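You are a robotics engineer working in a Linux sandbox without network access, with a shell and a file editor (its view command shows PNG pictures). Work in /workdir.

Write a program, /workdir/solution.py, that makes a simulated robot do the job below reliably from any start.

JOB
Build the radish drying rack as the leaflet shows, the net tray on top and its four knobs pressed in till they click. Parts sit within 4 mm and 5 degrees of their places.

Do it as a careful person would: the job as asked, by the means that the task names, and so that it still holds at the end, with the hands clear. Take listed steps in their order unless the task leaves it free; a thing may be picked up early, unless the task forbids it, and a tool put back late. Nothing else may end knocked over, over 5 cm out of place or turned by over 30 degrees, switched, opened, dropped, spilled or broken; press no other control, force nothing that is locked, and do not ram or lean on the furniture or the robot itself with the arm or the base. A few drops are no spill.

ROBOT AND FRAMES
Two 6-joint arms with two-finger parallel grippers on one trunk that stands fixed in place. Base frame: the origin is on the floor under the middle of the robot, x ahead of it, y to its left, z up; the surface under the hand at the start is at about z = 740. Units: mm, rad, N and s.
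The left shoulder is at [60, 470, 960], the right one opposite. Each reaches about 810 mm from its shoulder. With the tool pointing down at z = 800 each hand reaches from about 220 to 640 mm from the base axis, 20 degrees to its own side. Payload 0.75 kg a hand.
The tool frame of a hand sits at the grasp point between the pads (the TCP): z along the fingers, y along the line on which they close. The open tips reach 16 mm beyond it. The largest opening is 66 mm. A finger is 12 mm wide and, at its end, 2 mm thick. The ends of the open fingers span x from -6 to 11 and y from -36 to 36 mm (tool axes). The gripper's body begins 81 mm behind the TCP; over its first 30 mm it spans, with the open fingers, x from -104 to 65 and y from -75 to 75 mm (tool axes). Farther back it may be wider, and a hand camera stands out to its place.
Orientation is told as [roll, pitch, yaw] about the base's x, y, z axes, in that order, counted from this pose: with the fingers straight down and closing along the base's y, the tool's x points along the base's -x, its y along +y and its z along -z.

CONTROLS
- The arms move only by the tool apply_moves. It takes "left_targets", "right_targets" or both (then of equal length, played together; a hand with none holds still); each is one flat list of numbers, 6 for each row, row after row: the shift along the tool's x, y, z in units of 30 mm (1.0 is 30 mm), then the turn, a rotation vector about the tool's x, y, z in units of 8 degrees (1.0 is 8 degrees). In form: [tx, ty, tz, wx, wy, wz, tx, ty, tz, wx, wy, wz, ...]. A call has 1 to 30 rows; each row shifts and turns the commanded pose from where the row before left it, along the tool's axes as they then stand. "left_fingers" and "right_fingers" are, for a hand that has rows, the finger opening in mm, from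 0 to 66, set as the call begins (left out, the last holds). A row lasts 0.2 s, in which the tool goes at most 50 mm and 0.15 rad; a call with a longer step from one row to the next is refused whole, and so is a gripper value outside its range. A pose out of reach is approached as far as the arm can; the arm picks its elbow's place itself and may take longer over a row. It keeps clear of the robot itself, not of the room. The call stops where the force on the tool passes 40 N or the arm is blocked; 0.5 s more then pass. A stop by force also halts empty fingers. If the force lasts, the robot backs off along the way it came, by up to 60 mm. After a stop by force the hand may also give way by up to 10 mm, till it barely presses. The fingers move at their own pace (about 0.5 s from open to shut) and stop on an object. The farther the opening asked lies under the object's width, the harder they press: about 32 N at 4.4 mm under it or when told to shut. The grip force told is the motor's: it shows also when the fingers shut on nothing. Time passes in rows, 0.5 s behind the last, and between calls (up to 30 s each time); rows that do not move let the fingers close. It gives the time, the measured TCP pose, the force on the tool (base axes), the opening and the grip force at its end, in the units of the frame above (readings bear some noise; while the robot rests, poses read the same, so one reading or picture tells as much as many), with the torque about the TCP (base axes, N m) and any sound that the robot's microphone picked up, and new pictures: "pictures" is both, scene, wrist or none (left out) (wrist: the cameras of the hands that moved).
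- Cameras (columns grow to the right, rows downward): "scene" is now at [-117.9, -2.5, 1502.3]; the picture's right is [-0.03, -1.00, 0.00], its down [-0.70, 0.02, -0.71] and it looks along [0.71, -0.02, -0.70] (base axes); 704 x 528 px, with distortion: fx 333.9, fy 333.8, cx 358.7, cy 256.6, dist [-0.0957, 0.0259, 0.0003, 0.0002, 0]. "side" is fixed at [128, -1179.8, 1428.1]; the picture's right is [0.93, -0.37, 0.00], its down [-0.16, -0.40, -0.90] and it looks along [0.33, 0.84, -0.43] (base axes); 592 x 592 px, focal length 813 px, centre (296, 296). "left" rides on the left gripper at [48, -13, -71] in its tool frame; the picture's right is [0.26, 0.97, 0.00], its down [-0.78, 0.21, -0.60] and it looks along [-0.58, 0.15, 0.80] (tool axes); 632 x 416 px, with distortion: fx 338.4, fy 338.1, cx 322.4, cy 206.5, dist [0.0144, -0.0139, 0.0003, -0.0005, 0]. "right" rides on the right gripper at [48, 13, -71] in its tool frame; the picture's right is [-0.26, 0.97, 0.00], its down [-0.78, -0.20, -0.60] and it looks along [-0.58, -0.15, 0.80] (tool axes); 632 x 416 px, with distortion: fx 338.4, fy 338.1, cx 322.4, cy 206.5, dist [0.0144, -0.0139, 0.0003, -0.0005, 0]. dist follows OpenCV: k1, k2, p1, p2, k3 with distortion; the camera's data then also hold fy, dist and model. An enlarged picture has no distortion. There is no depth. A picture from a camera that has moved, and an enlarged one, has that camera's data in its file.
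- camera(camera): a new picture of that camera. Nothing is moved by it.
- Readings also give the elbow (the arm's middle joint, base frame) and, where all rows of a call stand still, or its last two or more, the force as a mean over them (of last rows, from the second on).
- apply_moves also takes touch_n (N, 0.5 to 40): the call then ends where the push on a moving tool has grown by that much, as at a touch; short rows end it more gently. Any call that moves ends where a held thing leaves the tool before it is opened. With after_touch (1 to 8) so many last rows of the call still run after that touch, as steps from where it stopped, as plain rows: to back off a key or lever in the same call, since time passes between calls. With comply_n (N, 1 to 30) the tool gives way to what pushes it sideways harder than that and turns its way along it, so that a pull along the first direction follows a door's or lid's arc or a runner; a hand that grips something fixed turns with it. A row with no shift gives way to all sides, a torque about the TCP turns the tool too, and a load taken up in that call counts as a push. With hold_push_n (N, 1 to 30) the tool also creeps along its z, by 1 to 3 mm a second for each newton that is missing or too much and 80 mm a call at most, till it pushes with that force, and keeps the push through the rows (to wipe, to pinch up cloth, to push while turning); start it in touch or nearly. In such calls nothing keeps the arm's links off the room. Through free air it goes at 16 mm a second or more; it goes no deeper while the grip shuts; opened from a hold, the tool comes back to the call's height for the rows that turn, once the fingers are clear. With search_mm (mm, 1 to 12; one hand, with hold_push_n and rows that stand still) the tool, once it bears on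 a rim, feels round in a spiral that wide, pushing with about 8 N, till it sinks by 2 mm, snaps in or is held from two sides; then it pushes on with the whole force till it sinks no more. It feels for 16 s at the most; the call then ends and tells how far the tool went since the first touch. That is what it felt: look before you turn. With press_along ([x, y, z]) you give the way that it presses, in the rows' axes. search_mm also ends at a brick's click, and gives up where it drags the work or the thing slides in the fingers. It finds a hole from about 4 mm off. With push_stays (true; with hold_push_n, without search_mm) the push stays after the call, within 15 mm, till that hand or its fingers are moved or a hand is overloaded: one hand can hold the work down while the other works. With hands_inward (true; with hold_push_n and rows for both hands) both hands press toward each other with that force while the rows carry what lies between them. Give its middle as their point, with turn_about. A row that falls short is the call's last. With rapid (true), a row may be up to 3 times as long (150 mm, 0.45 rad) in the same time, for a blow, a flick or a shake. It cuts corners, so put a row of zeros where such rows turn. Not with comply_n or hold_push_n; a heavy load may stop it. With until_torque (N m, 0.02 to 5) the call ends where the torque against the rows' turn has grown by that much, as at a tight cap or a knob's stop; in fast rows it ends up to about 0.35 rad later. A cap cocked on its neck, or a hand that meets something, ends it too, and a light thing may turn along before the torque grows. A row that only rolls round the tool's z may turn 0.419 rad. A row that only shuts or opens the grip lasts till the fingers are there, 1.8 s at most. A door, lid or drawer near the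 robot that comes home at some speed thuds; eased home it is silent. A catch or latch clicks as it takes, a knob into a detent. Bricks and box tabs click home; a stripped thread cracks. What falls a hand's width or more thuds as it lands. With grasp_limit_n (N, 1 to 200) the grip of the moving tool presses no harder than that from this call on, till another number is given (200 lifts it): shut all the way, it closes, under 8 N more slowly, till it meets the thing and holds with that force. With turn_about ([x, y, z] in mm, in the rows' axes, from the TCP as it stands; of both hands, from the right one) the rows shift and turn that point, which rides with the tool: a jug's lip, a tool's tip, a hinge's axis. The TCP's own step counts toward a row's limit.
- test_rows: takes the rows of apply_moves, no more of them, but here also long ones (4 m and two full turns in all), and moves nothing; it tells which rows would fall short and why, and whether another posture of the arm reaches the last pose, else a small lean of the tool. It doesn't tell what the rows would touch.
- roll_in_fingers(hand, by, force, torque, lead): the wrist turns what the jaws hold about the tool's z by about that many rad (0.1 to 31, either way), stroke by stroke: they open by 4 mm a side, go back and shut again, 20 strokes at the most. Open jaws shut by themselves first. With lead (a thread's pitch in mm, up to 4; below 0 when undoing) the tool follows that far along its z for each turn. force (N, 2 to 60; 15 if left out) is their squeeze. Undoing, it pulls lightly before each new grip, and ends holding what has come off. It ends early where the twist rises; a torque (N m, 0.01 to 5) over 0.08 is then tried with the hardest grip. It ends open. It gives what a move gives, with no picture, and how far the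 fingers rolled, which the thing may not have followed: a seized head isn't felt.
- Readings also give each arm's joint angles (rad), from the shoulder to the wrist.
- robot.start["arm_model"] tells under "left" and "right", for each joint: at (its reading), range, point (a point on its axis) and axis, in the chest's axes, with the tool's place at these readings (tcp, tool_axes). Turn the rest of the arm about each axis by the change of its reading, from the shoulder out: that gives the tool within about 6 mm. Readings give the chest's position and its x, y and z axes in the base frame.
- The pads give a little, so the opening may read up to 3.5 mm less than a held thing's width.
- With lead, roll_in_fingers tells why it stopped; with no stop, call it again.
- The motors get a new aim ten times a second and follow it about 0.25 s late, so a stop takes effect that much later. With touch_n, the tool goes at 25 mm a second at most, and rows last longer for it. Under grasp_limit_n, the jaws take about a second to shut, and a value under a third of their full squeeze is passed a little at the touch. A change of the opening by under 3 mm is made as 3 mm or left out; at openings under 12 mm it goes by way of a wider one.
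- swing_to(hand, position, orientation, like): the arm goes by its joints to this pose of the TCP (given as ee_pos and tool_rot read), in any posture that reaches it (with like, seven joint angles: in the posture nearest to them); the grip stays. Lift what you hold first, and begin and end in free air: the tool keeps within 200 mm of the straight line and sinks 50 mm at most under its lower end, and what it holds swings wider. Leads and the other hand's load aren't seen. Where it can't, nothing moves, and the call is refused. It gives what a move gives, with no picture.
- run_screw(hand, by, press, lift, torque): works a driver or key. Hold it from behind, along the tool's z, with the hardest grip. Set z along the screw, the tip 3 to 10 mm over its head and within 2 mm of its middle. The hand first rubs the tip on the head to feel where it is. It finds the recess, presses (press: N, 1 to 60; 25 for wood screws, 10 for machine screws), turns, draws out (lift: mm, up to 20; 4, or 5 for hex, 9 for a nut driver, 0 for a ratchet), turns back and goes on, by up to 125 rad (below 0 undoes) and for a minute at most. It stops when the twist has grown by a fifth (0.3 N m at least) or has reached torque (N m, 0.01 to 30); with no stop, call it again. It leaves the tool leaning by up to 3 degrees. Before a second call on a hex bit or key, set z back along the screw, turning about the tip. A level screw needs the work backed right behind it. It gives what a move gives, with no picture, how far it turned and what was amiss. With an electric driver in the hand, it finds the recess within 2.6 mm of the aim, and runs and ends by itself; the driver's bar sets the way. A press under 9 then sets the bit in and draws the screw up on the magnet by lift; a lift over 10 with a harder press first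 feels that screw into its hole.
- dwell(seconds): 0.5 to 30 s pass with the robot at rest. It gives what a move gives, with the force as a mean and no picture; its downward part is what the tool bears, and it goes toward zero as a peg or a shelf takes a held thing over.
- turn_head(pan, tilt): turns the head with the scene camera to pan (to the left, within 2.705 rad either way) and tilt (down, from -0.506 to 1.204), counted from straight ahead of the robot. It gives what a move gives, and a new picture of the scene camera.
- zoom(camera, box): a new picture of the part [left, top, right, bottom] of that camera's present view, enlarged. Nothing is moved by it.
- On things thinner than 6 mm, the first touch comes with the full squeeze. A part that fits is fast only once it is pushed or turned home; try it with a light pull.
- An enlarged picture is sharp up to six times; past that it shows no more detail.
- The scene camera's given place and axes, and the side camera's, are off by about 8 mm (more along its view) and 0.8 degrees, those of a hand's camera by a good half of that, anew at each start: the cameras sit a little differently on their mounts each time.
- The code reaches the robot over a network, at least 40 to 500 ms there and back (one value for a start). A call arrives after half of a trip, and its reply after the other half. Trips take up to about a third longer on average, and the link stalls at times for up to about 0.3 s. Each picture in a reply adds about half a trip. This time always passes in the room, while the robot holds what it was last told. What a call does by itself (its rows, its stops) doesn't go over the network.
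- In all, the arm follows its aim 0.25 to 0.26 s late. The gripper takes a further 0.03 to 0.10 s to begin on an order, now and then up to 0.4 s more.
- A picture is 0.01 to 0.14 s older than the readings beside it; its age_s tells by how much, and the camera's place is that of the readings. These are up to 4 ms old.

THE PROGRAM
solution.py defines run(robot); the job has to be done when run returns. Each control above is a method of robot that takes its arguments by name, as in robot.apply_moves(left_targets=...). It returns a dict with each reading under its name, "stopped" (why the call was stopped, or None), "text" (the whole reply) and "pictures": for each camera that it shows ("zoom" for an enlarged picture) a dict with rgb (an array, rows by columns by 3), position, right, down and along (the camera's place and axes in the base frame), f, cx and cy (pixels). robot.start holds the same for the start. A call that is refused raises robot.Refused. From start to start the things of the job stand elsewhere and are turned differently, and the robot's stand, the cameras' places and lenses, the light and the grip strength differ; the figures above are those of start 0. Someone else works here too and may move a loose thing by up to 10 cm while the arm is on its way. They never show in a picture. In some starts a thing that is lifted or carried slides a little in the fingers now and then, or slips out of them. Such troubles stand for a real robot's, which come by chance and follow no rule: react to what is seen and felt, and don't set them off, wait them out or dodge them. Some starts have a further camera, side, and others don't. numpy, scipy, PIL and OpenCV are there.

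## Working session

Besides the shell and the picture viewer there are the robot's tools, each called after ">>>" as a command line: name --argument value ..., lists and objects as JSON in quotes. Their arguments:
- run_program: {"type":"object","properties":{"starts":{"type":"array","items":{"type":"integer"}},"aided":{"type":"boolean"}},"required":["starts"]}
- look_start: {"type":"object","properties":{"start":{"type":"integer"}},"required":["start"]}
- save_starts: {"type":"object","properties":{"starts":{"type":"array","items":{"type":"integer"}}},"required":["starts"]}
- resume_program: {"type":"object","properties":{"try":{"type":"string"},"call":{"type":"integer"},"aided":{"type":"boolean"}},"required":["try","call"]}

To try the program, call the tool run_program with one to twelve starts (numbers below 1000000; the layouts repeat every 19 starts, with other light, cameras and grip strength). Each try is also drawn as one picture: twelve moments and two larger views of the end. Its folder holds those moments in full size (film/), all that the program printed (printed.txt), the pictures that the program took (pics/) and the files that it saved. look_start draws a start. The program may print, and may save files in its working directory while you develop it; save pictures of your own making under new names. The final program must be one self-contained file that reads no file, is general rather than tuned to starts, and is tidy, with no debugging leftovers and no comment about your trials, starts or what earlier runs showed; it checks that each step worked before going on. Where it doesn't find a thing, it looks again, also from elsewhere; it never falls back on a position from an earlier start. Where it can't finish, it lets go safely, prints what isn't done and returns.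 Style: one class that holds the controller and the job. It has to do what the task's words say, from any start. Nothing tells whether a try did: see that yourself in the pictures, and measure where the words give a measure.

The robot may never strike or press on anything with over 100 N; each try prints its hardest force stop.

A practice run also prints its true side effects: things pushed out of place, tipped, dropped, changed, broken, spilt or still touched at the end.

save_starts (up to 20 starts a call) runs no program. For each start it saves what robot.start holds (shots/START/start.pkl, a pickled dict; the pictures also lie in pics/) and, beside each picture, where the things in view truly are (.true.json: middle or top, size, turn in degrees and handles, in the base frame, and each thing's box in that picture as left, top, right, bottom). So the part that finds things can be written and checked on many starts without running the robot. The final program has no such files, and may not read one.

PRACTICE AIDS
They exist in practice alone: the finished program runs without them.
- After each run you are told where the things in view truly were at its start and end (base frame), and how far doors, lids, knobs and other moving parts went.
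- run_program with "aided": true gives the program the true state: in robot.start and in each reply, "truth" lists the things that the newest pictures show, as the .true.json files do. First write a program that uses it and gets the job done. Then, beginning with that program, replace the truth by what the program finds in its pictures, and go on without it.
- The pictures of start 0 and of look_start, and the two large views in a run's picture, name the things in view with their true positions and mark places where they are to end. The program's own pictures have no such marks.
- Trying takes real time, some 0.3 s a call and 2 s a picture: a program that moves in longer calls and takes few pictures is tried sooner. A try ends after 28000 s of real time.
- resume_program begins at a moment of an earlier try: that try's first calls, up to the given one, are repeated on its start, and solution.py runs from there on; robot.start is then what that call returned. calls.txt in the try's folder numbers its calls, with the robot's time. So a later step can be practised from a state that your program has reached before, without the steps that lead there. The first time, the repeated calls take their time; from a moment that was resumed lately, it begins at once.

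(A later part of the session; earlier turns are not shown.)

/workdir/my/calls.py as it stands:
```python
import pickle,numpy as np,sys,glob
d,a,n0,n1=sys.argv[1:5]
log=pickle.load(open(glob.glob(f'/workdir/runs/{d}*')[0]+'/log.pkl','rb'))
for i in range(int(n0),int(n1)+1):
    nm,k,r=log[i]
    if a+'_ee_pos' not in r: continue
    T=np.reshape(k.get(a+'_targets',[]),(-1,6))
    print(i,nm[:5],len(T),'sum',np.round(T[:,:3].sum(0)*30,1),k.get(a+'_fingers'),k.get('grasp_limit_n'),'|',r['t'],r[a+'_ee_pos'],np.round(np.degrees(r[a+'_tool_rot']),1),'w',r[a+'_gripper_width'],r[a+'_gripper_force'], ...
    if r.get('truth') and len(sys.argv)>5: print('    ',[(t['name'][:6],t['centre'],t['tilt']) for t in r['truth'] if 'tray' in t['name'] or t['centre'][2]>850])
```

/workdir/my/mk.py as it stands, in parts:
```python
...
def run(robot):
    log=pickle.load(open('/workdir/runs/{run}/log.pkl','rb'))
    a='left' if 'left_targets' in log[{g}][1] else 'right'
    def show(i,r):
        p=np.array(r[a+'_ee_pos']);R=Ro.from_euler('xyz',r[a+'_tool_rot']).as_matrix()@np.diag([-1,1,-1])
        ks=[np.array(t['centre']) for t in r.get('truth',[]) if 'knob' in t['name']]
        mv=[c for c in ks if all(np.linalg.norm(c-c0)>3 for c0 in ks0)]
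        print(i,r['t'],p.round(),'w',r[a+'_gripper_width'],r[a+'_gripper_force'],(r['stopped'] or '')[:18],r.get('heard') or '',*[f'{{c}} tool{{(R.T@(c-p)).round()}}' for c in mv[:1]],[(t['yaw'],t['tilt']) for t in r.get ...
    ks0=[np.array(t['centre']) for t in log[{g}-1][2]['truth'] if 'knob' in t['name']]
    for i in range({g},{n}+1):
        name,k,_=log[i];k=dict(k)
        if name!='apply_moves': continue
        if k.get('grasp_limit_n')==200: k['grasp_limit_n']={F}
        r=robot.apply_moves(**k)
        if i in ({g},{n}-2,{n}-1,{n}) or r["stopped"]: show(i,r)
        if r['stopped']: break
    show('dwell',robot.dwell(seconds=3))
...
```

View /workdir/my/v.png

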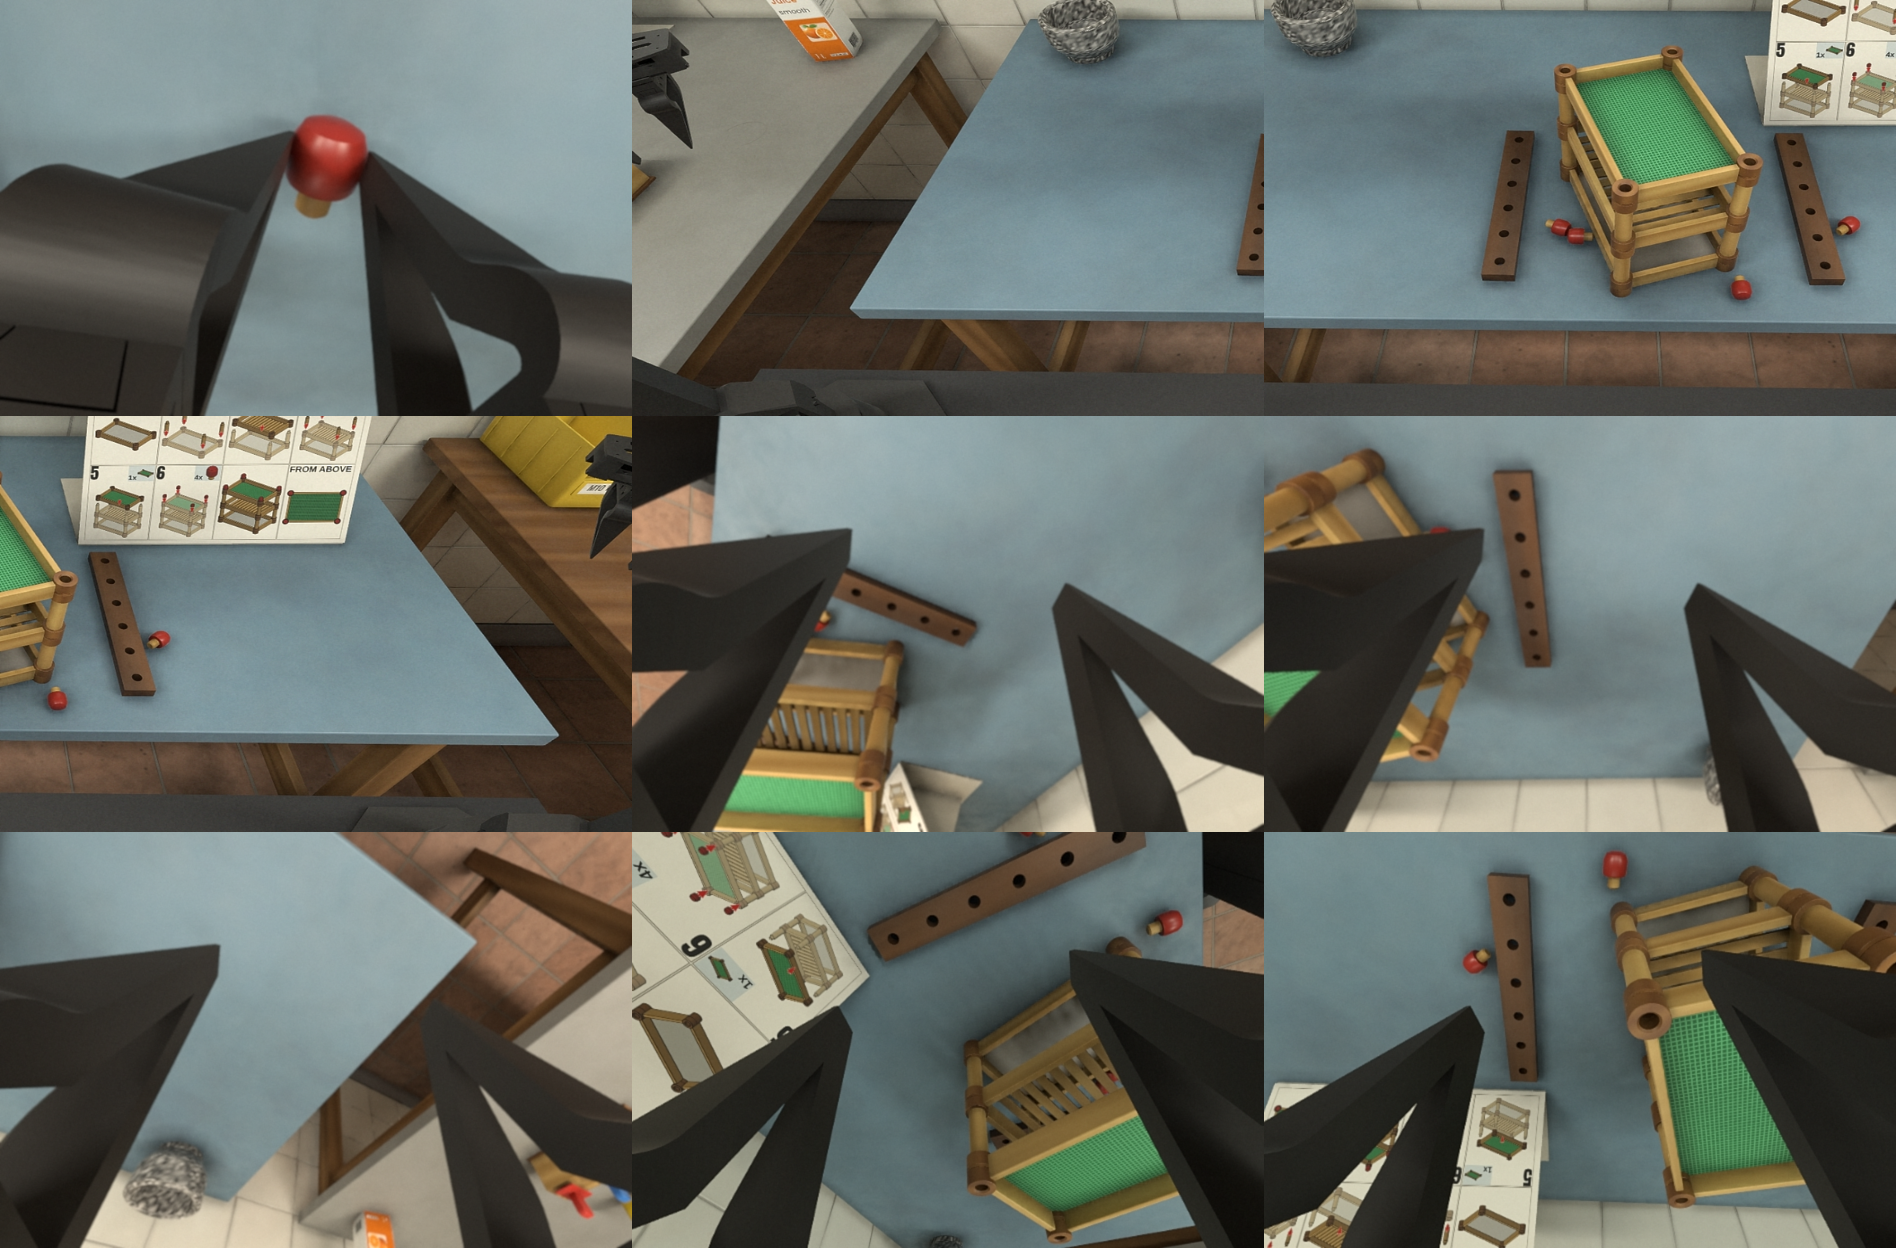

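```bash
cd /workdir && for d in runs/081_*; do echo == $d; grep " w=" $d/dbg.txt | sed -E 's/^(\[[0-9]+) .*hold /\1 /' | awk '{m=0; for(i=2;i<=4;i++){v=$i<0?-$i:$i; if(v>2.5)m=1}; for(i=5;i<=7;i++){v=$i<0?-$i:$i; if(v>3)m=1}; t=substr($12,2)-$11; if(t<0)t=-t; if(t>4)m=1; n++; if(m)print} END{print n" looks"}'; done; grep -B8 -A6 "left the tool\|knob is not where\|cannot reach" runs/081_start{124,144,89,120}/dbg.txt -h | cut -c1-170 | grep -v "settle\|square"
```

```text
== runs/081_start105
[639 0.8 0.9 -2.7 -0.3 2.1 0.0 a=0.87/84 w=23.6 tilt 89 t91 z783 
16 looks
== runs/081_start115
[606 1.8 0.3 13.1 -0.1 -1.2 -0.2 a=0.87/100 w=23.2 tilt 90 t91 z770 
[693 1.1 1.9 -0.7 -0.5 -4.1 -0.1 a=0.62/99 w=23.0 tilt 95 t91 z782 
11 looks
== runs/081_start120
16 looks
== runs/081_start124
[674 -0.3 -0.3 3.0 0.1 0.2 0.1 a=0.60/77 w=23.4 tilt 0 t2 z982 
17 looks
== runs/081_start144
16 looks
== runs/081_start147
20 looks
== runs/081_start45
[1201 1.4 -0.1 2.6 0.1 -1.9 0.1 a=0.64/137 w=23.1 tilt 88 t88 z774 
13 looks
== runs/081_start89
18 looks
[35 110s]   mount -4.3 0.6 -0.1
[38 125s]   mount -4.3 0.7 -0.0
[40 129s]   mount -4.3 0.6 -0.1
[43 143s]   mount -4.3 0.6 -0.1
[43 143s] calibrated right 7 res 3.1 1.9 0.2 0.4 0.8 0.2 err -0.8 0.1 0.1 2.8 -0.7 1.4 | -3.0 -2.0 0.9 0.2 -0.1 -0.1
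[48 151s] survey {} net tray 480,-506,0; slatted tray 448,398,0; drip tray 458,-74,0; board 420,-268,0; board 522,182,-0; knob 303,70,12; knob 296,-111,12; knob 341,-58,1
[48 151s] MOVE knob 302.5 70.1 751.6 -> 410.0 260.0 751.6 left cost 0.9 tilt-in-hand 90
[50 188s]   look l knob rel -0.1 0.1 0.0 moved 0.0 0.0 0.0 a=0.00/84 all=0.00/84 
[50 188s] !!! the knob is not where it was < look<look<seize<seize<move<move<lay_aside
[55 196s] survey {} net tray 480,-506,0; slatted tray 448,398,0; drip tray 458,-74,0; board 420,-268,0; board 522,182,0; knob 375,-2,12; knob 296,-111,12; knob 341,-58,12
[55 196s] MOVE knob 341.4 -58.0 751.6 -> 410.0 260.0 751.6 left cost 1.4 tilt-in-hand 78
[58 235s]   look l knob rel -0.6 0.2 0.1 moved -0.5 -0.1 0.0 a=0.96/85 all=0.96/85 
[58 235s]     neighbour drip tray 1.2 0.1 0.0 0.0 -0.0 -0.0
[58 235s]     neighbour knob -0.0 -0.6 -0.2 -1.8 -0.0 -0.0
[58 235s]     neighbour knob 0.0 0.3 -0.2 -0.9 -0.0 0.0
[65 243s]   grip 23.4
[67 246s] !!! the left arm stopped: stopped in row 3 (left hand): the held thing left the tool; the commanded pose is now the measured one < send<slide<lift<lift<move<mov
[74 260s] survey {} net tray 480,-506,0; slatted tray 448,398,0; drip tray 458,-74,-0; board 420,-268,0; board 522,182,-0; knob 375,-2,12; knob 296,-111,12; knob 344,-59,
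[74 260s] MOVE knob 343.9 -59.4 751.6 -> 410.0 260.0 751.6 left cost 1.6 tilt-in-hand 78
[77 300s]   look l knob rel -0.1 0.1 0.1 moved -0.1 -0.1 0.0 a=0.96/84 all=0.96/84 
[77 300s]     neighbour drip tray 1.1 0.4 0.0 0.0 -0.0 0.0
[77 300s]     neighbour knob 0.0 -0.3 -0.3 -0.9 -0.0 0.0
[77 300s]     neighbour knob 0.0 0.9 -0.4 2.8 -0.0 0.0
--
[637 1135s]   pressed F 11.0
[637 1135s] MOVE knob 409.1 260.9 751.6 -> 408.0 41.5 954.3 left cost 2.9 tilt-in-hand 78
[639 1142s]   look l knob rel -0.1 -0.4 0.0 moved 0.1 -0.5 0.0 a=0.93/86 all=0.93/86 
[646 1150s]   grip 23.4
[649 1154s]     lift n=3 0.1 0.5 29.4 F 2.7 -1.6 -1.6
[650 1154s]   look l   hold -0.2 0.1 -0.6 -0.0 -0.1 -0.1 a=0.76/105 w=23.4 tilt 90 t90 z781 
[651 1157s] !!! the left arm stopped: stopped in row 7 (left hand): the held thing left the tool; the commanded pose is now the measured one < send<drive<travel<leave<lea
[658 1168s] survey {} drip tray 502,-49,0; board 421,-268,0; board 523,182,0; knob 375,-1,12; knob 296,-111,12; knob 355,259,12 built 12
[658 1168s] MOVE knob 355.2 259.3 751.6 -> 408.5 40.2 954.3 left cost 3.4 tilt-in-hand 65
[661 1186s]   look l knob rel -1.0 0.1 0.4 moved -0.9 -0.2 -0.0 a=0.96/73 all=0.96/73 
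[666 1193s]   grip 23.2
--
[655 1202s]   look l knob rel -0.8 0.1 -0.1 moved -0.8 -0.5 0.2 a=0.81/72 all=0.80/574 
[656 1204s]   grip 0.0
[664 1212s] HEARD snap
[668 1218s]     lift n=3 0.4 -0.8 31.7 F -2.9 4.7 -2.0
[668 1218s]   pressed F 16.1
[668 1218s] MOVE knob 329.6 -757.9 751.7 -> 508.7 -234.9 954.4 right cost 2.7 tilt-in-hand 90
[672 1231s]   look r knob rel 0.2 -0.2 0.3 moved 0.0 0.0 0.0 a=0.00/102 all=0.00/102 
[672 1231s] !!! the knob is not where it was < look<look<seize<seize<move<move<fill_corner
[678 1237s] survey {} drip tray 441,-126,0; board 379,77,-0; board 408,-313,0; knob 426,-762,12; knob 307,-110,12 built 13
[678 1237s] MOVE knob 425.7 -762.3 751.6 -> 509.4 -235.3 954.3 right cost 2.9 tilt-in-hand 78
[680 1248s]   look r knob rel -0.0 0.7 0.6 moved -0.3 0.7 -0.0 a=0.93/99 all=0.93/99 
[687 1258s]   grip 23.2
--
[120 396s]     lift n=3 -0.0 -0.8 31.2 F 3.0 6.1 -1.8
[121 397s]   look r   hold -1.6 0.9 0.5 -0.4 -0.2 0.2 a=0.65/129 w=33.8 tilt 90 t90 z783 
[124 413s]   look r   hold -0.1 0.2 0.2 0.9 -0.2 0.4 a=0.71/133 w=33.8 tilt 89 t89 z781 
[136 428s]     glide n=8 from -1.2 0.5 29.4 to -0.2 0.6 0.2 F -1.7 0.5 4.2
[136 428s]   lower True 0.1 -0.5 0.6 -0.5 -0.3 0.1
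[139 433s]   look r knob rel 0.8 12.4 4.7 moved 1.3 10.6 6.1 a=0.49/108 all=0.49/108 
[139 433s] !!! the knob is not where it was < look<look<leave<leave<move<move<lay_aside
[144 441s] survey {} net tray 492,-178,0; slatted tray 499,625,-0; drip tray 578,192,0; board 422,419,0; board 443,4,0; knob 347,745,12; knob 330,-181,12; knob 326,-92,12
[144 441s] BASE 578.2 191.6 740.0 72
[147 483s]   look l drip tray rel -1.7 1.1 0.3 moved -1.6 0.8 0.0 a=0.99/236 all=0.99/236 
[151 490s]   grip 7.8
--
[105 329s]   lower True -0.5 0.4 1.2 0.1 0.7 -0.1
[108 333s]   look r knob rel -1.2 -6.6 -0.3 moved -0.9 -6.0 0.0 a=0.93/99 all=0.93/99 
[108 333s] BASE 566.1 -2.9 740.0 0
[110 371s]   look r drip tray rel 1.6 0.3 0.4 moved 1.4 -0.1 -0.0 a=0.96/200 all=0.96/200 
[117 380s]   grip 7.7
[119 383s]   site 440.0 -50.0 740.0 90 got 567.5 -2.9 740.0 -0
[119 383s] !!! the right arm cannot reach < reach<set_base<set_base<advance<advance
[125 393s] survey {} net tray 535,-413,0; slatted tray 492,335,0; drip tray 567,-3,-0; board 530,-241,-0; board 524,156,-0; knob 429,-621,12; knob 489,-569,12; knob 342,1
[125 393s] BASE 567.1 -2.9 740.0 -0
[127 432s]   look r drip tray rel -0.7 -0.6 -0.2 moved -0.7 -0.6 0.0 a=0.97/304 all=0.97/304 
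[132 439s]   grip 7.7
```

```bash
cd /workdir && sed -i "s/if k.get('grasp_limit_n')==200:/if k.get('grasp_limit_n') in (4,200):/" my/mk.py && python my/calls.py 081_start124 left 65 69 | cut -c1-250; python my/calls.py 081_start124 left 650 653 | cut -c1-250; python my/mk.py 081_start124 65 67 9
```

```text
65 apply 2 sum [0. 0. 0.] 0 4 | 243.0 [344.2, -45.0, 761.6] [  0.7  -9.8 -75.1] w 23.4 4.8 F [0.7, -0.9, -0.5] None None
66 apply 2 sum [-4.3  0.7 -7.5] None None | 244.0 [343.7, -44.4, 763.1] [  0.6  -9.3 -75.1] w 23.4 5.0 F [-2.5, 1.6, -0.9] None None
67 apply 3 sum [ -7.2   1.6 -18. ] None None | 245.8 [345.1, -47.8, 779.1] [  0.5  -9.1 -75.1] w 10.6 0.1 F [0.9, -2.5, -0.1] stopped in row 3 (left hand): the held thing left the tool; the commanded pose is now the measured one None
68 apply 30 sum [ 112.6  241.4 -152.6] None None | 253.1 [495.9, 195.2, 901.7] [  0.  -10.6 -45.8] w 0.0 10.6 F [3.5, -2.1, -0.4] None None
69 apply 2 sum [0. 0. 0.] 40 None | 254.3 [495.4, 195.6, 901.7] [ -0.1 -10.3 -45.8] w 40.0 0.0 F [1.4, -0.8, -1.0] None None
650 apply 1 sum [0. 0. 0.] None None | 1154.4 [402.4, 263.8, 791.1] [  2.2 -10.3  -0.9] w 23.4 3.9 F [2.0, -1.8, -2.1] None None
651 apply 30 sum [  32.9 -113.2 -150.4] None None | 1157.2 [420.2, 255.8, 872.2] [  3.  -11.2  -0.1] w 4.8 0.1 F [2.2, 0.0, -1.2] stopped in row 7 (left hand): the held thing left the tool; the commanded pose is now the measured one None
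652 apply 30 sum [-266.1  401.7 -110.4] None None | 1163.9 [424.2, 685.8, 1040.2] [  2.6 -10.5  61.6] w 0.0 23.9 F [0.2, 0.4, -0.6] None None
653 apply 2 sum [0. 0. 0.] 40 None | 1165.1 [424.1, 685.8, 1041.5] [  2.5 -10.6  61.6] w 40.0 0.0 F [-0.4, 0.6, -2.1] None None
```

>>> resume_program --try "081_start124" --call 64 --aided true

```text
start 124: the program ran to its end; ended at 249 s after 4 calls; force stops 0; side effects: rack knob0 is still touched; picture: runs/082_start124/film.png
truly, at the start (base frame, mm): drip tray middle [459.0, -74.0, 756.0], turned 88.0 degrees; slatted tray middle [449.0, 397.0, 756.0], turned -11.0 degrees; net tray middle [482.0, -506.0, 756.0], turned -113.0 degrees; bamboo post middle [499.0, 179.0, 785.0], turned -85.0 degrees; bamboo post middle [398.0, -270.0, 785.0], turned -84.0 degrees; bamboo post middle [547.0, 183.0, 785.0], turned -85.0 degrees; bamboo post middle [446.0, -265.0, 785.0], turned -84.0 degrees; bamboo post middle [595.0, 187.0, 785.0], turned -85.0 degrees; bamboo post middle [493.0, -259.0, 785.0], turned -84.0 degrees; bamboo post middle [643.0, 191.0, 785.0], turned -85.0 degrees; bamboo post middle [541.0, -254.0, 785.0], turned -84.0 degrees; corner knob middle [341.0, -54.0, 752.0], turned -74.0 degrees; corner knob middle [300.0, 69.0, 752.0], turned 6.0 degrees; corner knob middle [386.0, 101.0, 752.0], turned -109.0 degrees; corner knob middle [298.0, -107.0, 752.0], turned -98.0 degrees; peg board middle [422.0, -267.0, 748.0], turned -84.0 degrees
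truly, at the end (base frame, mm): drip tray middle [459.0, -74.0, 756.0], turned 88.0 degrees; slatted tray middle [449.0, 397.0, 756.0], turned -11.0 degrees; net tray middle [482.0, -506.0, 756.0], turned -113.0 degrees; bamboo post middle [499.0, 179.0, 785.0], turned -85.0 degrees; bamboo post middle [398.0, -270.0, 785.0], turned -84.0 degrees; bamboo post middle [547.0, 183.0, 785.0], turned -85.0 degrees; bamboo post middle [446.0, -265.0, 785.0], turned -84.0 degrees; bamboo post middle [595.0, 187.0, 785.0], turned -85.0 degrees; bamboo post middle [493.0, -259.0, 785.0], turned -84.0 degrees; bamboo post middle [643.0, 191.0, 785.0], turned -85.0 degrees; bamboo post middle [541.0, -254.0, 785.0], turned -84.0 degrees; corner knob middle [344.0, -55.0, 767.0], turned 9.0 degrees; corner knob middle [372.0, -1.0, 752.0], turned 83.0 degrees; corner knob middle [386.0, 101.0, 752.0], turned -109.0 degrees; corner knob middle [298.0, -107.0, 752.0], turned -98.0 degrees; peg board middle [422.0, -267.0, 748.0], turned -84.0 degrees
65 243.2 [344. -45. 762.] w 23.0 8.2   []
66 244.2 [344. -44. 763.] w 23.0 8.6   [343. -53. 755.] tool[-7. -3.  9.] [(11.0, 90)]
67 245.4 [344. -46. 773.] w 23.0 8.7   [343. -54. 765.] tool[-6. -3.  9.] [(6.0, 89)]
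dwell 248.9 [345. -46. 775.] w 23.0 7.7   [344. -55. 767.] tool[-7. -3.  9.] [(9.0, 89)]
```

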